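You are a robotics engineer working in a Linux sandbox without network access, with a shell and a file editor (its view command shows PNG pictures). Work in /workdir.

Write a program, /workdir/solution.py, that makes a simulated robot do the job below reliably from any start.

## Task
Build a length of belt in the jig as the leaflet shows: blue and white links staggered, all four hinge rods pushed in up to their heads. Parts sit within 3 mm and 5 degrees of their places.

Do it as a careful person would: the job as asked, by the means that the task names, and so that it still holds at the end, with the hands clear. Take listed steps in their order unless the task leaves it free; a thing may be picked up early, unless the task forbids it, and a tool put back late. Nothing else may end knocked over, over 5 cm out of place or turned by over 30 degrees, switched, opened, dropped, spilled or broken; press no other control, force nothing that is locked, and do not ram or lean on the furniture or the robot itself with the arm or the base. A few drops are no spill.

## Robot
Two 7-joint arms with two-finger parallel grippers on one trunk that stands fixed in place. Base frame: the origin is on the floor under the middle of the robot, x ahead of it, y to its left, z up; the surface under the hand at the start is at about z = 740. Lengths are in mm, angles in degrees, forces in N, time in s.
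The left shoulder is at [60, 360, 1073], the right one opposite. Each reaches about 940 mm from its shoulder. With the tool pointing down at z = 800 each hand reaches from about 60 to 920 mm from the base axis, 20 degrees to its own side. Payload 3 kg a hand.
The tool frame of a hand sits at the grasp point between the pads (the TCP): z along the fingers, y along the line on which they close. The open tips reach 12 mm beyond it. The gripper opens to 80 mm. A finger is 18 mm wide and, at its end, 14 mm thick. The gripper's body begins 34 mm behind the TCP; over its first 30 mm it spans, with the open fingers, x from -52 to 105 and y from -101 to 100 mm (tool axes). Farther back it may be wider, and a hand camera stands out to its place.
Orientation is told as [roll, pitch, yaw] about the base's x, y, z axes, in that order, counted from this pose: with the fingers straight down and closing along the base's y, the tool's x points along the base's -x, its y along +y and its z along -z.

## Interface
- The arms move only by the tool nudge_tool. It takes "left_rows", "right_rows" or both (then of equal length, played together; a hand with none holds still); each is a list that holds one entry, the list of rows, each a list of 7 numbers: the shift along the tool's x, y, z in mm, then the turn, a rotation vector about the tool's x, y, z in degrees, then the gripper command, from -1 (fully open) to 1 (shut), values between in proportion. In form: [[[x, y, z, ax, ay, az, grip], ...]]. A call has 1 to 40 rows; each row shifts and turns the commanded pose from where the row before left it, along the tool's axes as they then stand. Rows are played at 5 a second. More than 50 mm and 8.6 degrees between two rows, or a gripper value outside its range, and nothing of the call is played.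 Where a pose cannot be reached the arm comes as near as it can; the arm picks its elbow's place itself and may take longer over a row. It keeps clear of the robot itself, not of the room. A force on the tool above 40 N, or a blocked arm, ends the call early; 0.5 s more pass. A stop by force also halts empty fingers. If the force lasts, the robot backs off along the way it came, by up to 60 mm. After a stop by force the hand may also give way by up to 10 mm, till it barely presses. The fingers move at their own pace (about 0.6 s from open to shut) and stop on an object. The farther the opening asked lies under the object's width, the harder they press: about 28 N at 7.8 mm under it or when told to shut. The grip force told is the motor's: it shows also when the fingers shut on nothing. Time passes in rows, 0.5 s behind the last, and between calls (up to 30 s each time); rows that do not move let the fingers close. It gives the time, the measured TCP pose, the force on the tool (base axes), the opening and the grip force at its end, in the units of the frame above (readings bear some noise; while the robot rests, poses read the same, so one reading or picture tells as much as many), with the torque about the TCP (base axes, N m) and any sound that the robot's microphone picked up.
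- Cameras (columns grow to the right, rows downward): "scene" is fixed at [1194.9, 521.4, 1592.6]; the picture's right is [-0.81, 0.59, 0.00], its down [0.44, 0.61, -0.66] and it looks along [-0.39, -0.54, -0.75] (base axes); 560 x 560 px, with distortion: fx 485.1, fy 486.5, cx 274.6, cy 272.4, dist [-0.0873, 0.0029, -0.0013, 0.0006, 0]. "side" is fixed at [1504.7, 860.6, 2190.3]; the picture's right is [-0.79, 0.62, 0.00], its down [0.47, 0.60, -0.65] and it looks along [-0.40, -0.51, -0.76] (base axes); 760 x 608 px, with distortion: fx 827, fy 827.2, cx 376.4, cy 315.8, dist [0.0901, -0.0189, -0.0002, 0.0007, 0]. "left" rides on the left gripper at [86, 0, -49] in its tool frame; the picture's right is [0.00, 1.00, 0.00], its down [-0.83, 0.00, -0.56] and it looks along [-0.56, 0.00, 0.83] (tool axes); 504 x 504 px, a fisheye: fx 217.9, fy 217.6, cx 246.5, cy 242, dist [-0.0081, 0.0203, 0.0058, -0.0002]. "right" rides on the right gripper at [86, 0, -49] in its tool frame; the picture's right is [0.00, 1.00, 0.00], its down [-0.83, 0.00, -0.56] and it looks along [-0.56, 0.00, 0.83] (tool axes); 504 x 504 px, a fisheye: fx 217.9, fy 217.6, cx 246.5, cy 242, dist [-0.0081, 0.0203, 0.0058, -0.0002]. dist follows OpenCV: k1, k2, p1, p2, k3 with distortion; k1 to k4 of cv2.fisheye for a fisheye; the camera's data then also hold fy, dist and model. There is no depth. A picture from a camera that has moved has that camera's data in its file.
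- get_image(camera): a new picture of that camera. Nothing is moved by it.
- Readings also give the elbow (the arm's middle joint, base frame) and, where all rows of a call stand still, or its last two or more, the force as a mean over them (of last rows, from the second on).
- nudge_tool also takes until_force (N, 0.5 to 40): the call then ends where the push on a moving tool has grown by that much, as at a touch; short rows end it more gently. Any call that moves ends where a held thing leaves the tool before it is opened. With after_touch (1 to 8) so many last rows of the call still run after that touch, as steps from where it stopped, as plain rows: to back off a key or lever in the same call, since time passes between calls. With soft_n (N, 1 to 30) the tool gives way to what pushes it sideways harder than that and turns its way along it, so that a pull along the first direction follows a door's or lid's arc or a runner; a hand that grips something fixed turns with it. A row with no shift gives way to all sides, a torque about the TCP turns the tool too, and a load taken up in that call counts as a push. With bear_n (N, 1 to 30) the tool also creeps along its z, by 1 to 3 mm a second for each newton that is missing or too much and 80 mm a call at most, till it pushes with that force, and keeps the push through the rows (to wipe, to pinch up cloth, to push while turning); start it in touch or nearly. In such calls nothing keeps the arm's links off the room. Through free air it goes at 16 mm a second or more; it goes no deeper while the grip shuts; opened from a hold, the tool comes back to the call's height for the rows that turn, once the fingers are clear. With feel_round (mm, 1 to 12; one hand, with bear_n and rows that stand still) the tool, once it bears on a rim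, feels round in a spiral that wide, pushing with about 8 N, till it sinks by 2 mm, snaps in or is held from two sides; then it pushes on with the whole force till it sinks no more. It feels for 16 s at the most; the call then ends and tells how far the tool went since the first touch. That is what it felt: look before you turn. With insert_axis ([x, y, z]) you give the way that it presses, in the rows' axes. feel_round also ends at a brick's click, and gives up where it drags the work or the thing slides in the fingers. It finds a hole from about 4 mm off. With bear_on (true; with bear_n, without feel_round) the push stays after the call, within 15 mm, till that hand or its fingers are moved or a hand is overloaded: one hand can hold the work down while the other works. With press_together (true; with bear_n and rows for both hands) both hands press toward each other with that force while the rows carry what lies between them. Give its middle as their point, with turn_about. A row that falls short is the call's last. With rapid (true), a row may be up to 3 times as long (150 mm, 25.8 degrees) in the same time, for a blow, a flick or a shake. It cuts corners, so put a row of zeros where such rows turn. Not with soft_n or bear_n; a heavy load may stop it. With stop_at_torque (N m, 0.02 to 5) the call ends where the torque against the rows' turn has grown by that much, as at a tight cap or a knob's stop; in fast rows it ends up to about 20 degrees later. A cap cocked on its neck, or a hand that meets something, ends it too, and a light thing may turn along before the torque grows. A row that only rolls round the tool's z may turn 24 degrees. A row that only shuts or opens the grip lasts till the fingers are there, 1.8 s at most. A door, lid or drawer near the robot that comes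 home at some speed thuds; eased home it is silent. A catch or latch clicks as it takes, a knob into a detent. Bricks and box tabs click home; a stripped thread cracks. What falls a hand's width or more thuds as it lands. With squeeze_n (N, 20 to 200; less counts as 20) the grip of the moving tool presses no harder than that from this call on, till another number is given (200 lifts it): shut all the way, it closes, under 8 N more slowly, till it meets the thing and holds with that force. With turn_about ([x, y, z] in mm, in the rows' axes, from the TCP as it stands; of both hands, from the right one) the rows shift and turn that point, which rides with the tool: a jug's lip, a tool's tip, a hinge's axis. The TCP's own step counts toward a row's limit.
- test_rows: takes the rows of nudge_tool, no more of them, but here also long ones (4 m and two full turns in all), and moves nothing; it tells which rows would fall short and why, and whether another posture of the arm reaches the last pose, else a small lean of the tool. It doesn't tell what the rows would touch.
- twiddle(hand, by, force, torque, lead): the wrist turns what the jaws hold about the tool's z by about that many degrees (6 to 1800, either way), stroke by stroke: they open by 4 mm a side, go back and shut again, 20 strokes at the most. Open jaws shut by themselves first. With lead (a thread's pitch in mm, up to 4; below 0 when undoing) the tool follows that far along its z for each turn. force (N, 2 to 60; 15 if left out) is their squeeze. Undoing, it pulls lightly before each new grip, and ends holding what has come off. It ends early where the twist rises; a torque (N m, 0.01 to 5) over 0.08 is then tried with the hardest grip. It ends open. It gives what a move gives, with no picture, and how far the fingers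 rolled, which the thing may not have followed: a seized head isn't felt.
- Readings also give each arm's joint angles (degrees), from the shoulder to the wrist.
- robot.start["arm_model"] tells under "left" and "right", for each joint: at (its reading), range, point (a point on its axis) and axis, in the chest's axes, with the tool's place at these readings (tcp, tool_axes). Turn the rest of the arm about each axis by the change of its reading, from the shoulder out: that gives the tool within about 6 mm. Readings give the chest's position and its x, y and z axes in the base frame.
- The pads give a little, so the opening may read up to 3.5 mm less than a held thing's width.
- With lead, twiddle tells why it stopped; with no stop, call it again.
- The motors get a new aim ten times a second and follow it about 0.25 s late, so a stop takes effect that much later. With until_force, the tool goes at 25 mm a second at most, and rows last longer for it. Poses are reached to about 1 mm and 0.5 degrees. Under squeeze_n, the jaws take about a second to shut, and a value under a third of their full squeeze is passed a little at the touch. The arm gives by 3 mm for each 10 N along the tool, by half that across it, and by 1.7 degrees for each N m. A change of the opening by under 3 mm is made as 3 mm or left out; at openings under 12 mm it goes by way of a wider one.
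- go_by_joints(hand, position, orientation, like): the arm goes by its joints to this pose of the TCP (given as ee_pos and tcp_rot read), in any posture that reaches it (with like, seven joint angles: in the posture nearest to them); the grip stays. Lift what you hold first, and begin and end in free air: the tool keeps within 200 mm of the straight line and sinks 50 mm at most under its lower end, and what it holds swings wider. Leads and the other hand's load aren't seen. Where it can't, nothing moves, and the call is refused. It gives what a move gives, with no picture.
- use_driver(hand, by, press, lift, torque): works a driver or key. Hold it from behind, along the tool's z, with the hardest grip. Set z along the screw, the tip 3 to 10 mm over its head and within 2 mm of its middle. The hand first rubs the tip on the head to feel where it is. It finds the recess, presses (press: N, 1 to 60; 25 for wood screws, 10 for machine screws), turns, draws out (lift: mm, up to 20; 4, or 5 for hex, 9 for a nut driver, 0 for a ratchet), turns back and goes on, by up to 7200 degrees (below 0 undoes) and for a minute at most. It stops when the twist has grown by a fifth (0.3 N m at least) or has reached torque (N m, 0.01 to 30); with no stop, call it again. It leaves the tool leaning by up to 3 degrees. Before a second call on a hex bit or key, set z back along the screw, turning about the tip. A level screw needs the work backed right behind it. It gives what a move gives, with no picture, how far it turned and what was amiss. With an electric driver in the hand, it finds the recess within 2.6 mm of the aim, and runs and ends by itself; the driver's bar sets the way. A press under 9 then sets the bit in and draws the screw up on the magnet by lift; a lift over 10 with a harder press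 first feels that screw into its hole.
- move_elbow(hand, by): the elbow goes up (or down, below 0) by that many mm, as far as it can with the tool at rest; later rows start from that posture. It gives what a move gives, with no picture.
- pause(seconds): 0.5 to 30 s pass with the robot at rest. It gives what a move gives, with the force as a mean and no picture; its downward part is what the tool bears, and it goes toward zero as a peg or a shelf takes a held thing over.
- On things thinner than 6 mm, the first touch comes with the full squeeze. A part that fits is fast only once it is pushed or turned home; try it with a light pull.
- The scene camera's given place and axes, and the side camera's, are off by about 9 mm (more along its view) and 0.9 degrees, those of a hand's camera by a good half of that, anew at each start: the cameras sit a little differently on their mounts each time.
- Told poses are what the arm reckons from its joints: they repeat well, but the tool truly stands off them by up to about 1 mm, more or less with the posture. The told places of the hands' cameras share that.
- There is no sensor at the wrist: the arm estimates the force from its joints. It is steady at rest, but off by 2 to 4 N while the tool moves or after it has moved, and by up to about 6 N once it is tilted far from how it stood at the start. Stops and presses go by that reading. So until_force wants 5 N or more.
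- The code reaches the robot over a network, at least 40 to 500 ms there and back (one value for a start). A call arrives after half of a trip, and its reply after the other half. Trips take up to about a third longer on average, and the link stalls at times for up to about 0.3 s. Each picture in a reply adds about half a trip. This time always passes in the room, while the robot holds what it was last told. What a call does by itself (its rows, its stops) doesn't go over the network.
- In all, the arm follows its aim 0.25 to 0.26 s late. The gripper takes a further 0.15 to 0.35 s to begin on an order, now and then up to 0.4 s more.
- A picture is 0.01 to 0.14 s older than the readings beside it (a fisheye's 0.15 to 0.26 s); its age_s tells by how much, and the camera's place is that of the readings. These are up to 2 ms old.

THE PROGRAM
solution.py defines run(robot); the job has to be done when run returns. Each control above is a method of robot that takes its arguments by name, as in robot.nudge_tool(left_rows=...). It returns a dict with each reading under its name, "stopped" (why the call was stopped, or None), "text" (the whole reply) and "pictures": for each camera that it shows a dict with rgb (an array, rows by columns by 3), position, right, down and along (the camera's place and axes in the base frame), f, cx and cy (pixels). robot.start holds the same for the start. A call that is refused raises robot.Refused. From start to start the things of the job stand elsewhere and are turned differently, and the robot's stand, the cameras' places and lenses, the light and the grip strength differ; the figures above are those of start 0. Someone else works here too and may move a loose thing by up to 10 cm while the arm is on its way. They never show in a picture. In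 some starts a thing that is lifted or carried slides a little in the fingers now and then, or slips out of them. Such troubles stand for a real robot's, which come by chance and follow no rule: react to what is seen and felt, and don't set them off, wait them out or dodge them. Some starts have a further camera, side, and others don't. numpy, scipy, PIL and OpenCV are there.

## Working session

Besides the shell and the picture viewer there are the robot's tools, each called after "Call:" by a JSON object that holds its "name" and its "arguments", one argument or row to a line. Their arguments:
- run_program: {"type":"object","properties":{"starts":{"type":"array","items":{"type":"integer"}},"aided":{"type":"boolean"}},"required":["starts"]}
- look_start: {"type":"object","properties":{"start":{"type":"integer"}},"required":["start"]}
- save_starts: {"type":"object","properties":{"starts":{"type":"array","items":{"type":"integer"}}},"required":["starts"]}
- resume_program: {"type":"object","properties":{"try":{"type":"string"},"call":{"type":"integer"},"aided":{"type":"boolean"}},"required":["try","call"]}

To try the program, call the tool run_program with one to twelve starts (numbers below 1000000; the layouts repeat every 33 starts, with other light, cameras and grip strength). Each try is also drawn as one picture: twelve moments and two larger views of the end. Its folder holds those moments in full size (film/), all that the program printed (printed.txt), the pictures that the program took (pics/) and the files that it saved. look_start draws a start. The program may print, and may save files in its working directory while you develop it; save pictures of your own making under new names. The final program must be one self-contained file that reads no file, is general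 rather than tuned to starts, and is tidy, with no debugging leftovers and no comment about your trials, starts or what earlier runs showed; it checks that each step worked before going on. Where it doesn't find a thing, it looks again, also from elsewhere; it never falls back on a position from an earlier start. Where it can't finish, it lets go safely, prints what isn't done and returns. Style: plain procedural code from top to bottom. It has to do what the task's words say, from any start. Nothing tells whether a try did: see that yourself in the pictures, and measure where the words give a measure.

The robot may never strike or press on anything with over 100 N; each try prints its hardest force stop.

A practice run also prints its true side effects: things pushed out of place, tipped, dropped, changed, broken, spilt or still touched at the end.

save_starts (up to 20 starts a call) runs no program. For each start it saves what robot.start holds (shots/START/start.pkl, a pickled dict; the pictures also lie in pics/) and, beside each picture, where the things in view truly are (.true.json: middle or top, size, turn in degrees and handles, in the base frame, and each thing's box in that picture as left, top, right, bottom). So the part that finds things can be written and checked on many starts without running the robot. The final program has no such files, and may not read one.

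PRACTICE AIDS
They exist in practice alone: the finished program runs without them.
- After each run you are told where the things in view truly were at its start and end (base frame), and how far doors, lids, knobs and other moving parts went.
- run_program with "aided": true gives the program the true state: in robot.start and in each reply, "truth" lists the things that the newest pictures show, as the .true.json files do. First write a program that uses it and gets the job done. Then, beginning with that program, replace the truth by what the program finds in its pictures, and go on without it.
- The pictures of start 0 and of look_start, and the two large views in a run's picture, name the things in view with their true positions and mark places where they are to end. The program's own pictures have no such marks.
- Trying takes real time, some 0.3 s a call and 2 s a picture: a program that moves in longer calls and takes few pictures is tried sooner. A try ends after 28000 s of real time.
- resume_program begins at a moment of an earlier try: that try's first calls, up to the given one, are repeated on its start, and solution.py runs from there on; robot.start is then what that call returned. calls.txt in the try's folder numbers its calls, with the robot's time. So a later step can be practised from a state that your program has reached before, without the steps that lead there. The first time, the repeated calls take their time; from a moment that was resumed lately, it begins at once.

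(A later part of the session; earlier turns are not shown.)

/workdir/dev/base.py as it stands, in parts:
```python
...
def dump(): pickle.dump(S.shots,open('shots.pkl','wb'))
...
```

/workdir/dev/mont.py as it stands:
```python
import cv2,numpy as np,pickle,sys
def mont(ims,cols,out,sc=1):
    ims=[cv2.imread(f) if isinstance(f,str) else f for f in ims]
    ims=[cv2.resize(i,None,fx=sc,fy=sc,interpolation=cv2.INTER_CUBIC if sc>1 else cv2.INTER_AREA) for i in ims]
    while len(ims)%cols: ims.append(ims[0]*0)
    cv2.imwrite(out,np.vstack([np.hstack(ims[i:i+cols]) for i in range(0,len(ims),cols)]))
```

Call:
{"name": "run_program", "arguments": {
  "starts": [33,34,35]
}}

```text
start 33: the program ran to its end; ended at 7 s after 7 calls; force stops 0; side effects: none; picture: runs/006_start33/film.png
truly, at the start (base frame, mm): long belt link middle [831.0, -351.0, 754.0], turned -167.0 degrees; short belt link middle [869.0, -91.0, 754.0], turned -85.0 degrees; long belt link middle [516.0, -154.0, 754.0], turned 93.0 degrees; short belt link middle [683.0, -300.0, 754.0], turned -15.0 degrees; long belt link middle [554.0, -281.0, 754.0], turned 85.0 degrees; short belt link middle [436.0, -286.0, 754.0], turned 163.0 degrees; long belt link middle [573.0, 137.0, 754.0], turned 70.0 degrees; short belt link middle [818.0, 58.0, 754.0], turned -166.0 degrees; hinge rod middle [753.0, 377.0, 759.0], turned 129.0 degrees; hinge rod middle [727.0, 356.0, 759.0], turned 129.0 degrees; hinge rod middle [701.0, 334.0, 759.0], turned 129.0 degrees; hinge rod middle [674.0, 313.0, 759.0], turned 129.0 degrees; belt leaflet middle [350.0, -8.0, 873.0], turned 94.0 degrees; rod rest middle [718.0, 340.0, 750.0], turned 129.0 degrees
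truly, at the end (base frame, mm): long belt link middle [831.0, -351.0, 754.0], turned -167.0 degrees; short belt link middle [869.0, -91.0, 754.0], turned -85.0 degrees; long belt link middle [516.0, -154.0, 754.0], turned 93.0 degrees; short belt link middle [683.0, -300.0, 754.0], turned -15.0 degrees; long belt link middle [554.0, -281.0, 754.0], turned 85.0 degrees; short belt link middle [436.0, -286.0, 754.0], turned 163.0 degrees; long belt link middle [573.0, 137.0, 754.0], turned 70.0 degrees; short belt link middle [818.0, 58.0, 754.0], turned -166.0 degrees; hinge rod middle [753.0, 377.0, 759.0], turned 129.0 degrees; hinge rod middle [727.0, 356.0, 759.0], turned 129.0 degrees; hinge rod middle [701.0, 334.0, 759.0], turned 129.0 degrees; hinge rod middle [674.0, 313.0, 759.0], turned 129.0 degrees; rod rest middle [718.0, 340.0, 750.0], turned 129.0 degrees

start 34: the program ran to its end; ended at 6 s after 7 calls; force stops 0; side effects: none; picture: runs/006_start34/film.png
truly, at the start (base frame, mm): long belt link middle [691.0, 233.0, 754.0], turned -169.0 degrees; short belt link middle [424.0, 306.0, 754.0], turned 48.0 degrees; long belt link middle [434.0, 214.0, 754.0], turned -177.0 degrees; short belt link middle [730.0, 359.0, 754.0], turned 62.0 degrees; long belt link middle [586.0, 366.0, 754.0], turned 173.0 degrees; short belt link middle [809.0, 52.0, 754.0], turned -87.0 degrees; long belt link middle [337.0, -236.0, 754.0], turned -138.0 degrees; short belt link middle [435.0, -107.0, 754.0], turned -105.0 degrees; hinge rod middle [678.0, -297.0, 759.0], turned -82.0 degrees; hinge rod middle [712.0, -293.0, 759.0], turned -82.0 degrees; hinge rod middle [746.0, -288.0, 759.0], turned -82.0 degrees; hinge rod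 middle [779.0, -283.0, 759.0], turned -82.0 degrees; rod rest middle [728.0, -284.0, 750.0], turned -82.0 degrees
truly, at the end (base frame, mm): long belt link middle [691.0, 233.0, 754.0], turned -169.0 degrees; short belt link middle [424.0, 306.0, 754.0], turned 48.0 degrees; long belt link middle [434.0, 214.0, 754.0], turned -177.0 degrees; short belt link middle [730.0, 359.0, 754.0], turned 62.0 degrees; long belt link middle [586.0, 366.0, 754.0], turned 173.0 degrees; short belt link middle [809.0, 52.0, 754.0], turned -87.0 degrees; long belt link middle [337.0, -236.0, 754.0], turned -138.0 degrees; short belt link middle [435.0, -107.0, 754.0], turned -105.0 degrees; hinge rod middle [678.0, -297.0, 759.0], turned -82.0 degrees; hinge rod middle [712.0, -293.0, 759.0], turned -82.0 degrees; hinge rod middle [746.0, -288.0, 759.0], turned -82.0 degrees; hinge rod middle [779.0, -283.0, 759.0], turned -82.0 degrees; belt leaflet middle [954.0, -95.0, 873.0], turned -91.0 degrees; rod rest middle [728.0, -284.0, 750.0], turned -82.0 degrees

start 35: the program ran to its end; ended at 6 s after 7 calls; force stops 0; side effects: none; picture: runs/006_start35/film.png
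truly, at the start (base frame, mm): long belt link middle [848.0, -313.0, 754.0], turned -173.0 degrees; short belt link middle [694.0, -386.0, 754.0], turned -46.0 degrees; long belt link middle [678.0, -204.0, 754.0], turned 113.0 degrees; short belt link middle [824.0, -73.0, 754.0], turned 38.0 degrees; long belt link middle [537.0, -255.0, 754.0], turned 84.0 degrees; short belt link middle [587.0, -373.0, 754.0], turned 125.0 degrees; long belt link middle [428.0, 286.0, 754.0], turned -32.0 degrees; short belt link middle [579.0, 96.0, 754.0], turned 91.0 degrees; hinge rod middle [729.0, 329.0, 759.0], turned 98.0 degrees; hinge rod middle [695.0, 324.0, 759.0], turned 98.0 degrees; hinge rod middle [662.0, 320.0, 759.0], turned 98.0 degrees; hinge rod middle [628.0, 315.0, 759.0], turned 98.0 degrees; rod rest middle [679.0, 316.0, 750.0], turned 98.0 degrees; belt leaflet middle [377.0, -50.0, 873.0], turned 86.0 degrees
truly, at the end (base frame, mm): long belt link middle [848.0, -313.0, 754.0], turned -173.0 degrees; short belt link middle [694.0, -386.0, 754.0], turned -46.0 degrees; long belt link middle [678.0, -204.0, 754.0], turned 113.0 degrees; short belt link middle [824.0, -73.0, 754.0], turned 38.0 degrees; long belt link middle [537.0, -255.0, 754.0], turned 84.0 degrees; short belt link middle [587.0, -373.0, 754.0], turned 125.0 degrees; long belt link middle [428.0, 286.0, 754.0], turned -32.0 degrees; short belt link middle [579.0, 96.0, 754.0], turned 91.0 degrees; hinge rod middle [729.0, 329.0, 759.0], turned 98.0 degrees; hinge rod middle [695.0, 324.0, 759.0], turned 98.0 degrees; hinge rod middle [662.0, 320.0, 759.0], turned 98.0 degrees; hinge rod middle [628.0, 315.0, 759.0], turned 98.0 degrees; rod rest middle [679.0, 316.0, 750.0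], turned 98.0 degrees; belt leaflet middle [377.0, -50.0, 873.0], turned 86.0 degrees
```

```bash
cd /workdir/dev; cat > p1_vision.py <<'E'
"""Builds a length of modular belt in its jig: eight links, row by row, then four hinge rods.

Everything is located by fitting edge models of the parts to the pictures of the hand cameras.
Poses are 4 x 4 matrices in the base frame (mm, degrees).  The jig's frame has its origin in the
middle of its floor, x towards the side where the rods go in and y from the first row to the last.
"""
import itertools

import cv2
import numpy as np
from numpy.linalg import inv, norm
from scipy.spatial import ConvexHull
from scipy.spatial.transform import Rotation

HANDS = ("left", "right")
TABLE = 740.0                       # height of the bench top
JIG_HEIGHT = 30.0                   # the jig's floor above the bench
PITCH = 38.0                        # from one row of the belt to the next
CELLS = {"blue": 4, "white": 2}     # knuckles on each side of a link
ROD_TIP = 156.0                     # from the middle of a rod's head to its tip
ROD_HOME = 82.6                     # x of the middle of a head that lies against the belt
ROD_REST = 19.0                     # a rod's axis above the bench, on the rest

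# The leaflet's steps: colour, x and y of each link, then y of each hinge.
LINK_PLACES = [("blue", -25, -57), ("white", 50, -57), ("white", -50, -19), ("blue", 25, -19),
               ("blue", -25, 19), ("white", 50, 19), ("white", -50, 57), ("blue", 25, 57)]
HINGES = [-38, 0, 38, 76]


# ---------------------------------------------------------------- poses

def frame(shift=(0, 0, 0), turn=(0, 0, 0)):
    """The pose given by a shift and a rotation vector."""
    pose = np.eye(4)
    pose[:3, :3] = Rotation.from_rotvec(np.array(turn, float), degrees=True).as_matrix()
    pose[:3, 3] = shift
    return pose


def flat(x, y, z, yaw=0.0):
    return frame((x, y, z), (0, 0, yaw))


def place(pose, points):
    return np.asarray(points, float) @ pose[:3, :3].T + pose[:3, 3]


def turn_of(pose):
    return Rotation.from_matrix(pose[:3, :3]).as_rotvec(degrees=True)


def yaw_of(pose):
    """The heading of a pose's x axis, taken from its y axis."""
    return np.degrees(np.arctan2(-pose[0, 1], pose[1, 1]))


def tilt_of(pose):
    return np.degrees(np.arccos(np.clip(pose[2, 2], -1, 1)))


def wrap(angle, period=360.0):
    return (angle + period / 2) % period - period / 2


def unit(vectors):
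    return vectors / (norm(vectors, axis=-1, keepdims=True) + 1e-9)


# ---------------------------------------------------------------- shapes of the things

def box(x0, x1, y0, y1, z0, z1):
    return np.array(list(itertools.product((x0, x1), (y0, y1), (z0, z1))), float)


def planes_of(solids):
    """The bounding planes of convex solids, repeated so that each solid has equally many."""
    planes = []
    for corners in solids:
        faces = ConvexHull(corners).equations
        planes.append(faces[np.unique(np.round(faces, 3) + 0.0, axis=0, return_index=True)[1]])
    most = max(map(len, planes))
    return np.array([faces[np.arange(most) % len(faces)] for faces in planes])


def heights(planes, points):
    """How far each point lies outside each plane of each solid."""
    return np.tensordot(points, planes[..., :3], (-1, -1)) + planes[..., 3]


def make_shape(solids, lines=(), plain=(), step=2.5):
    """Samples the edges of convex solids and of lines drawn on them.

    A line is (from, to, the face's normal, shade); shade -1 means that it is darker on its left.
    The plain solids only hide what is behind them.
    """
    planes = planes_of(list(solids) + list(plain))
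    edges = []
    for corners in solids:
        hull = ConvexHull(corners)
        for face, others in enumerate(hull.neighbors):
            for k, other in enumerate(others):
                n1, n2 = hull.equations[[face, other], :3]
                if other > face and n1 @ n2 < 0.9999:
                    edges.append((*corners[np.delete(hull.simplices[face], k)], n1, n2, 0))
    edges += [(np.array(a, float), np.array(b, float), n, n, shade) for a, b, n, shade in lines]
    samples = []
    for a, b, n1, n2, shade in edges:
        count = max(1, round(norm(b - a) / step))
        samples += [[*(a + t * (b - a)), *unit(b - a), *n1, *n2, shade] for t in (np.arange(count) + 0.5) / count]
    samples = np.array(samples)
    points, n1, n2 = samples[:, :3], samples[:, 6:9], samples[:, 9:12]
    bend = (n1 * n2).sum(1, keepdims=True)
    drawn = bend[:, 0] > 0.9999
    seam = np.zeros(len(points), bool)
    for a, b in ((n1, n2), (n2, n1)):
        seam |= (heights(planes, points + 0.3 * (a - unit(b - bend * a))).max(2) < -0.01).any(1)
    keep = drawn | ~seam
    return {"planes": planes, "points": points[keep], "along": samples[keep, 3:6], "n1": n1[keep], "n2": n2[keep],
            "shade": samples[keep, 12], "sharp": (drawn | (bend[:, 0] < 0.9))[keep]}


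def link_shape(cells):
    """A link: x along its rib, the origin in the middle of its underside."""
    half = 12.5 * cells - 0.45
    solids = [box(-half, half, -11.33, 11.33, 0, 14), box(2.9 - half, half - 2.9, -2.75, 2.75, 14, 27.4)]
    arc = np.radians(np.linspace(-90, 90, 10))
    knuckle = [(11.33, 0), (11.33, 14), *zip(19 + 6.9 * np.cos(arc), 7 + 7 * np.sin(arc))]
    squares = []
    for side in (-1, 1):
        for end in half - 25 * np.arange(cells):
            solids.append(np.array([(side * x, side * y, z) for x in (end - 11.6, end) for y, z in knuckle]))
        for x in 12.5 * (np.arange(2 * cells) - cells + 0.5):
            corners = [(x + 2.5 * i, 7.4 * side + 2.4 * j, 14) for i, j in ((-1, -1), (1, -1), (1, 1), (-1, 1))]
            squares += [(corners[k - 1], corners[k], (0, 0, 1), -1) for k in range(4)]
    return make_shape(solids, squares)


def jig_shape():
    def rail(x0, x1, y0, y1):
        return np.vstack([box(x0, x1, y0, y1, 0, 5.6), box(x0 + 2, x1 - 2, y0 + 2, y1 - 2, 6, 9)])

    x, y, up = 75.6, 83.6, (0, 0, 1)
    rails = [rail(-x - 12, -x, -y, y), rail(-x, x, -y - 12, -y), rail(-x, x - 12, y, y + 12)]
    posts = [rail(x, x + 10, row - 6, row + 6) for row in PITCH * (np.arange(4) - 1.5)]
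    return make_shape(rails + posts, plain=[box(-x - 10, x + 10, -y - 10, y + 10, -JIG_HEIGHT, -1)], step=3)


def rod_shape():
    """A rod: the origin in the middle of its head, the tip towards -x."""
    def ring(x, radius):
        return [(x, radius * np.cos(a), radius * np.sin(a)) for a in np.arange(16) * np.pi / 8 + 0.01]

    return make_shape([np.array(ring(-7.7, 6.05) + ring(7.7, 6.05)), np.array(ring(-7.7, 3.03) + ring(-150, 3.03)),
                       np.array(ring(-150, 3.03) + ring(-155.6, 0.9))], step=2)


def leaflet_shape():
    """The leaflet's stand: the origin in the middle of its front foot, the face rising towards +y."""
    normal = (0, -0.891, 0.454)
    corners = [(-210, 0, 1), (210, 0, 1), (210, 135, 265), (-210, 135, 265)]
    outline = [(corners[k - 1], corners[k], normal, 0) for k in range(4)]
    stand = np.array(corners + [(-210, 193, 0), (210, 193, 0)], float)
    return make_shape([], outline, [stand - (0, -1, 1)], step=6)


SHAPES = {"blue": link_shape(4), "white": link_shape(2), "jig": jig_shape(), "rod": rod_shape(),
          "leaflet": leaflet_shape()}


def gripper_planes(opening):
    """What the gripper hides from its own camera, in the tool's frame."""
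    gap = opening / 2
    solids = [box(-30, 14, -102, 102, -100, -31.5)]
    for side in (-1, 1):
        solids.append(box(-10.5, 10.5, side * (gap - 1.5), side * (gap + 15.5), -10.5, 13))
        solids.append(np.vstack([box(-11, 11, side * (gap + 6), side * (gap + 16), -9, -7),
                                 box(-13, 13, side * (gap + 10), side * (gap + 30), -36, -22)]))
    return planes_of(solids)


# ---------------------------------------------------------------- pictures

def pixels(view, points):
    """Where points, given in the camera's frame, show in a fisheye picture."""
    radius = np.hypot(points[..., 0], points[..., 1]) + 1e-9
    angle = np.arctan2(radius, points[..., 2])
    scale = angle * np.polyval([*view["dist"][3::-1], 1], angle * angle) / radius
    return np.stack([view["f"] * scale * points[..., 0] + view["cx"],
                     view["fy"] * scale * points[..., 1] + view["cy"]], -1)


def in_picture(view, spots):
    rows, columns = view["image"].shape[:2]
    return ((np.hypot(spots[..., 0] - view["cx"], spots[..., 1] - view["cy"]) < 0.48 * columns)
            & (spots.min(-1) > 4) & (spots.max(-1) < rows - 5))


def sample(image, spots, how=cv2.INTER_LINEAR):
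    spots = spots.astype(np.float32)
    return cv2.remap(image, spots[..., 0], spots[..., 1], how)


def hidden(planes, points, eye, grow=0.0):
    """Which of the points the solids hide from the eye."""
    start = heights(planes, points) - grow
    slope = heights(planes, eye) - grow - start
    cross = -start / np.where(abs(slope) < 1e-9, 1e-9, slope)
    enter = np.maximum(np.where(slope < 0, cross, 0).max(-1), 0)
    leave = np.minimum(np.where(slope >= 0, cross, 1).min(-1), 1)
    return (leave > enter).any(-1)


def in_sight(view, points, others=()):
    """Which points are in the picture, and hidden neither by the gripper nor by the other things."""
    seen = in_picture(view, pixels(view, place(inv(view["eye"]), points)))
    screens = [(view["gripper"], view["tool"])] + [(SHAPES[kind]["planes"], pose) for kind, pose in others]
    for planes, pose in screens:
        back = inv(pose)
        seen[seen] = ~hidden(planes, place(back, points[seen]), place(back, view["eye"][:3, 3]), 0.3)
    return seen


def visible_edges(view, kind, pose, others=()):
    shape = SHAPES[kind]
    eye = place(inv(pose), view["eye"][:3, 3])
    sight = unit(eye - shape["points"])
    a, b = (sight * shape["n1"]).sum(1), (sight * shape["n2"]).sum(1)
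    index = np.flatnonzero(np.where(shape["sharp"], np.maximum(a, b) > 0.05, a * b < 0))
    index = index[~hidden(shape["planes"], shape["points"][index], eye, -0.15)]
    return index[in_sight(view, place(pose, shape["points"][index]), others)]


def edges_in_picture(view, kind, pose, index):
    """Edge samples: their places in the camera's frame, pixels, normals and foreshortening."""
    relative = inv(view["eye"]) @ pose
    points = place(relative, SHAPES[kind]["points"][index])
    spots = pixels(view, points)
    tangents = pixels(view, points + 0.1 * SHAPES[kind]["along"][index] @ relative[:3, :3].T) - spots
    stretch = norm(tangents, axis=1) * norm(points, axis=1) / (0.1 * view["f"])
    return points, spots, unit(tangents)[:, ::-1] * (1, -1), stretch


def match_edges(view, kind, pose, index, reach):
    """Looks up to reach pixels across each edge sample for the edge in the picture.

    Gives the offsets, their weights, and the offsets' gradients for a small move of the thing
    in its own frame and in the camera's.
    """
    points, spots, normals, stretch = edges_in_picture(view, kind, pose, index)
    steps = np.arange(-reach - 1, reach + 1.01, 0.5)
    across = spots[:, None] + steps[:, None] * normals[:, None]
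    tangents = (normals[:, ::-1] * (1, -1))[:, None]
    profile = sum(sample(view["image"], across + k * tangents, cv2.INTER_CUBIC) for k in (-1, 0, 1)) / 3
    change = profile[:, 2:] - profile[:, :-2]
    strength = norm(change, axis=2) * (SHAPES[kind]["shade"][index, None] * change.sum(2) >= 0)
    inner, steps = strength[:, 1:-1], steps[2:-2]
    peaks = (inner >= strength[:, :-2]) & (inner > strength[:, 2:])
    merit = peaks * np.minimum(inner, 40 + 0.2 * inner) * np.exp(-0.5 * (steps / (0.6 * reach)) ** 2)
    best, each = merit.argmax(1), np.arange(len(index))
    a, b, c = (strength[each, best + k] for k in range(3))
    offsets = steps[best] + 0.5 * np.clip(0.5 * (a - c) / np.minimum(a - 2 * b + c, -1e-6), -1, 1)
    weights = np.clip((b - 4) / 14, 0, 1) * (merit.max(1) > 0) * np.minimum(2 * stretch, 1)
    pull = np.stack([((pixels(view, points + 0.01 * axis) - spots) * normals).sum(1) / 0.01 for axis in np.eye(3)], 1)
    own = pull @ (inv(view["eye"]) @ pose)[:3, :3]
    by_thing = np.hstack([own, np.radians(np.cross(SHAPES[kind]["points"][index], own))])
    by_camera = np.hstack([pull, np.radians(np.cross(points, pull))])
    return offsets, weights, by_thing, by_camera


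def trust(offsets, weights, reach):
    return weights ** 2 / (1 + (offsets / (0.25 * reach)) ** 2) ** 2


LEVEL = (5, 5, 0.01, 0.01, 0.01, 5)     # how freely a thing that stands level may move in a fit
LOOSE = (5, 5, 5, 5, 5, 5)


def fit(view, kind, pose, freedom=LEVEL, others=(), reaches=(4, 4, 3, 3, 2, 2, 2)):
    """Moves a thing's model onto its edges in the picture; gives the pose and the share of edges that match."""
    moved, stiffness = np.zeros(6), 0.3 / np.array(freedom, float) ** 2
    for turn, reach in enumerate(reaches):
        if turn % 3 == 0:
            index = visible_edges(view, kind, pose, others)
        if len(index) < 25:
            return pose, 0.0
        offsets, weights, slope, _ = match_edges(view, kind, pose, index, reach)
        for repeat in range(2):
            weighted = slope.T * trust(offsets, weights, reach)
            step = np.linalg.solve(weighted @ slope + np.diag(stiffness), weighted @ offsets - stiffness * moved)
            offsets, moved, pose = offsets - slope @ step, moved + step, pose @ frame(step[:3], step[3:])
    return pose, float(np.mean((abs(offsets) < 0.6) * np.minimum(2 * weights, 1)))


def edge_field(view, blur):
    """For each pixel, the direction of the edges about it, as a vector at twice their angle."""
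    if blur not in view["fields"]:
        smooth = cv2.GaussianBlur(view["image"], (0, 0), 0.7)
        gx, gy = (cv2.Sobel(smooth, cv2.CV_32F, k, 1 - k, scale=1 / 8) for k in (1, 0))
        xx, xy, yy = (gx * gx).sum(2), (gx * gy).sum(2), (gy * gy).sum(2)
        field = np.dstack([xx - yy, 2 * xy]) / (xx + yy + 60)[..., None]
        view["fields"][blur] = cv2.GaussianBlur(field, (0, 0), blur)
    return view["fields"][blur]


def search(views, kind, poses, radius, step, blur=1.0, others=()):
    """Tries the poses, each shifted over a level grid; gives the best shift of each, best first."""
    ticks = step * np.arange(-round(radius / step), round(radius / step) + 1)
    shifts = np.array([(x, y, 0) for x in ticks for y in ticks])
    found = []
    for pose in poses:
        total, count = np.zeros(len(shifts)), 10
        for view in views:
            index = visible_edges(view, kind, pose, others)
            index = index[::1 + len(index) // 250]
            if len(index):
                points, _, normals, _ = edges_in_picture(view, kind, pose, index)
                doubled = np.stack([normals[:, 0] ** 2 - normals[:, 1] ** 2, 2 * normals.prod(1)], 1)
                spots = pixels(view, (points + (shifts @ view["eye"][:3, :3])[:, None]).astype(np.float32))
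                total += (sample(edge_field(view, blur), spots) * doubled).sum((1, 2))
                count += len(index)
        found.append((total.max() / count, frame(shifts[total.argmax()]) @ pose))
    return sorted(found, key=lambda entry: -entry[0])


# ---------------------------------------------------------------- the bench from above

MAP_STEP = 2.0
MAP = np.stack(np.meshgrid(np.arange(200, 1060, MAP_STEP), np.arange(-720, 720, MAP_STEP), indexing="ij"), -1)


def from_above(view, height, others=()):
    """The picture laid out on a level plane, its colours balanced on the bench; and where it shows that plane."""
    points = np.dstack([MAP, np.full(MAP.shape[:2], height)])
    seen = in_sight(view, points[::4, ::4], others) & (norm(points[::4, ::4] - view["eye"][:3, 3], axis=2) < 700)
    seen = cv2.resize(seen.astype(np.uint8), MAP.shape[1::-1], interpolation=cv2.INTER_NEAREST) > 0
    colours = sample(view["image"], pixels(view, place(inv(view["eye"]), points))) + 4
    grey = colours[seen & (colours.min(2) > 0.65 * colours.max(2))]
    if len(grey):
        colours = colours / np.median(grey, axis=0)
    return colours.astype(np.float32), seen


def patches(mask, least, most):
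    """The map's points of each connected patch whose area lies between least and most."""
    count, labels, stats, _ = cv2.connectedComponentsWithStats(mask.astype(np.uint8))
    return [MAP[labels == k] for k in range(1, count) if least <= stats[k, cv2.CC_STAT_AREA] * MAP_STEP ** 2 <= most]


def find_jig(views):
    """The green plate with rails on three sides and posts on the fourth."""
    found = []
    for view in views:
        colours, seen = from_above(view, TABLE + JIG_HEIGHT)
        green = seen & (colours[..., 1] > 1.15 * colours[..., 0]) & (colours[..., 1] > 1.05 * colours[..., 2])
        green = cv2.morphologyEx(green.astype(np.uint8), cv2.MORPH_OPEN, np.ones((9, 9), np.uint8))
        for points in patches(green, 12000, 45000):
            (x, y), sides, angle = cv2.minAreaRect(points.astype(np.float32))
            if max(sides) < 260:
                poses = [flat(x, y, TABLE + JIG_HEIGHT, angle + quarter + a)
                         for quarter in (0, 90, 180, 270) for a in (-4, -2, 0, 2, 4)]
                for _, pose in search([view], "jig", poses, 24, 2)[:6]:
                    found.append(fit(view, "jig", pose, (5, 5, 3, 0.3, 0.3, 5)))
    return max(found, key=lambda entry: entry[1], default=(None, 0.0))


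def find_leaflet(views, jig):
    """The leaflet stands behind the jig and faces it."""
    poses = [flat(*place(jig, (0, 240, 0))[:2], TABLE, yaw_of(jig) + a) for a in range(-30, 31, 2)]
    _, pose = search(views, "leaflet", poses, 130, 6, 2.5)[0]
    score, pose = search(views, "leaflet", [pose @ flat(0, 0, 0, a) for a in np.arange(-3, 3.1, 0.5)], 12, 2)[0]
    return pose, score
E
cat > off.py <<'E'
import sys,pickle,json,glob,time
from p1_vision import *
from mont import mont
def toolpose(r,h):
    M=np.eye(4); M[:3,:3]=Rotation.from_euler('xyz',r[h+'_tcp_rot'],degrees=True).as_matrix()@np.diag([-1.,1,-1]); M[:3,3]=r[h+'_ee_pos']; return M
def mkview(p,r,h):
    E=np.eye(4); E[:3,:3]=Rotation.from_matrix(np.array([p['right'],p['down'],p['along']]).T).as_matrix(); E[:3,3]=p['position']
    return dict(p,image=p['rgb'].astype(np.float32),eye=E,tool=toolpose(r,h),gripper=gripper_planes(r[h+'_opening']),fields={},hand=h)
def startviews(s):
    d=pickle.load(open(f'/workdir/shots/{s}/start.pkl','rb')); return [mkview(d['pictures'][h],d,h) for h in HANDS]
def truth(s):
    th={}
    for f in glob.glob(f'/workdir/shots/{s}/pics/*.true.json'):
        for t in json.load(open(f))['things']: th[(t['name'],tuple(t['centre']))]=t
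    return list(th.values())
def draw(view,things,sc=2,others=()):
    img=cv2.resize(np.clip(view['image'],0,255).astype(np.uint8),None,fx=sc,fy=sc,interpolation=cv2.INTER_CUBIC)
    for kind,pose in things:
        i=visible_edges(view,kind,pose,others); uv=(pixels(view,place(inv(view['eye'])@pose,SHAPES[kind]['points'][i]))+.5)*sc-.5
        for u in uv: cv2.circle(img,(int(round(u[0]*16)),int(round(u[1]*16))),12,(255,0,0),-1,cv2.LINE_AA,4)
    return img[::-1,::-1,::-1].copy()
E
cat > /tmp/t.py <<'E'
import sys; sys.path.insert(0,'/workdir/dev')
from off import *
out={}
for s in range(33):
    t=time.time(); vs=startviews(s); jig,q=find_jig(vs)
    if jig is None: print(s,'none'); continue
    t1=time.time(); lf,sc=find_leaflet(vs,jig); rel=inv(jig)@lf
    tl=[x for x in truth(s) if x['name']=='belt leaflet']
    e=''
    if tl:
        L=flat(*tl[0]['centre'][:2],740,tl[0]['yaw'])@flat(0,-96.5,0); d=inv(L)@lf; e=np.round([*d[:2,3],yaw_of(d)],1)
    print(s,np.round(jig[:3,3]),round(yaw_of(jig)),round(q,2),'leaf',np.round(rel[:2,3]),round(yaw_of(rel)),round(sc,2),e,round(t1-t,1),round(time.time()-t1,1))
    out[s]=(jig,lf)
pickle.dump(out,open('/workdir/dev/layouts.pkl','wb'))
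E
python3 /tmp/t.py
```

```text
0 [655. -31. 766.] 90 0.6 leaf [ 36. 218.] 4 0.5 [5.5 8.4 0.2] 1.0 0.6
1 [645.  33. 767.] -90 0.74 leaf [120. 216.] 0 0.66  1.4 0.8
2 [658. -33. 768.] 89 0.65 leaf [-25. 188.] -3 0.52 [ 0.   3.4 -0.1] 1.0 0.7
3 [650.  21. 769.] 90 0.65 leaf [ 15. 190.] 4 0.5 [2.4 8.1 0.5] 0.9 0.6
4 [590.  79. 765.] -90 0.76 leaf [-52. 226.] -2 0.6 [ 2.   5.4 -0.2] 0.8 0.8
5 [639.  29. 767.] -89 0.71 leaf [ 28. 218.] -1 0.69  1.2 1.0
6 [640.  28. 769.] -90 0.78 leaf [126. 164.] 1 0.59 [ 1.   1.2 -0.2] 1.3 0.7
7 [666. -19. 767.] 90 0.64 leaf [ 17. 180.] 16 0.54 [ 0.6 -0.6 -0.9] 1.0 0.7
8 [719.  18. 769.] 89 0.54 leaf [ 50. 231.] 1 0.49 [-2.7  2.9  2.2] 0.8 0.6
9 [668.  73. 763.] 91 0.7 leaf [ 24. 200.] -2 0.41 [-8.4  5.1 -0.4] 0.9 0.7
10 [633.  18. 761.] -89 0.65 leaf [ 80. 145.] -10 0.42  1.3 1.2
11 [588. -23. 765.] -90 0.62 leaf [-44. 204.] 0 0.58  1.3 0.9
12 [631.  20. 773.] -90 0.6 leaf [ -8. 226.] 3 0.7 [7.4 2.6 0.4] 1.4 0.8
13 [694. -24. 769.] -90 0.77 leaf [ 14. 206.] -7 0.66  1.5 0.8
14 [637.  33. 773.] -90 0.75 leaf [-32. 218.] -3 0.68  0.8 0.7
15 [587. -21. 769.] -90 0.63 leaf [-61. 164.] -14 0.54 [ 5.  -1.6 -0.5] 1.6 1.1
16 [702.  22. 774.] 90 0.66 leaf [-20. 190.] -6 0.58 [3.5 8.9 0.8] 0.6 0.5
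17 [ 653. -133.  774.] 90 0.77 leaf [-66. 164.] 1 0.5 [-3.4  4.4 -1.3] 1.0 0.5
18 [661. -82. 762.] 90 0.7 leaf [ 36. 226.] 0 0.52 [ 2.6 -0.1 -0.6] 0.9 0.7
19 [740. -70. 774.] -90 0.7 leaf [ 32. 170.] -13 0.54  1.3 0.7
20 [630.  31. 769.] -90 0.74 leaf [ 24. 210.] 0 0.68  1.2 0.7
21 [643.  28. 770.] -90 0.66 leaf [ 30. 206.] -6 0.62 [ 5.2  2.4 -0.7] 1.0 0.8
22 [635.  31. 772.] -90 0.68 leaf [130. 203.] -3 0.63  1.2 0.7
23 [ 663. -128.  766.] 90 0.63 leaf [ 23. 170.] -1 0.41 [-13.3  13.2  -3.9] 0.8 0.7
24 [667.  21. 769.] 90 0.69 leaf [-82. 212.] -2 0.56 [ 2.  -5.2 -0.3] 0.9 0.6
25 [654.  21. 777.] 90 0.75 leaf [-52. 188.] -6 0.51 [-1.3  2.7 -0.6] 0.9 0.5
26 [656.  25. 769.] 89 0.49 leaf [-43. 203.] 3 0.58 [-0.5  3.3 -2.1] 0.8 0.3
27 [741. 128. 772.] -90 0.75 leaf [ -0. 214.] 2 0.68  0.9 0.5
28 [596. -16. 765.] -90 0.6 leaf [ 96. 240.] 1 0.55  1.5 1.1
29 [593. 179. 775.] -90 0.55 leaf [108. 226.] 0 0.68 [ 0.7 10.6  0.3] 1.0 0.9
30 [689. -13. 774.] -89 0.69 leaf [131. 120.] -7 0.26  1.2 0.7
31 [ 714. -134.  777.] 89 0.65 leaf [-36. 217.] 3 0.54 [ 2.2 -0.3 -0.2] 0.9 0.6
32 [590.  75. 770.] -90 0.71 leaf [112. 221.] -1 0.71 [ 2.5  3.2 -0.7] 1.2 0.9
```

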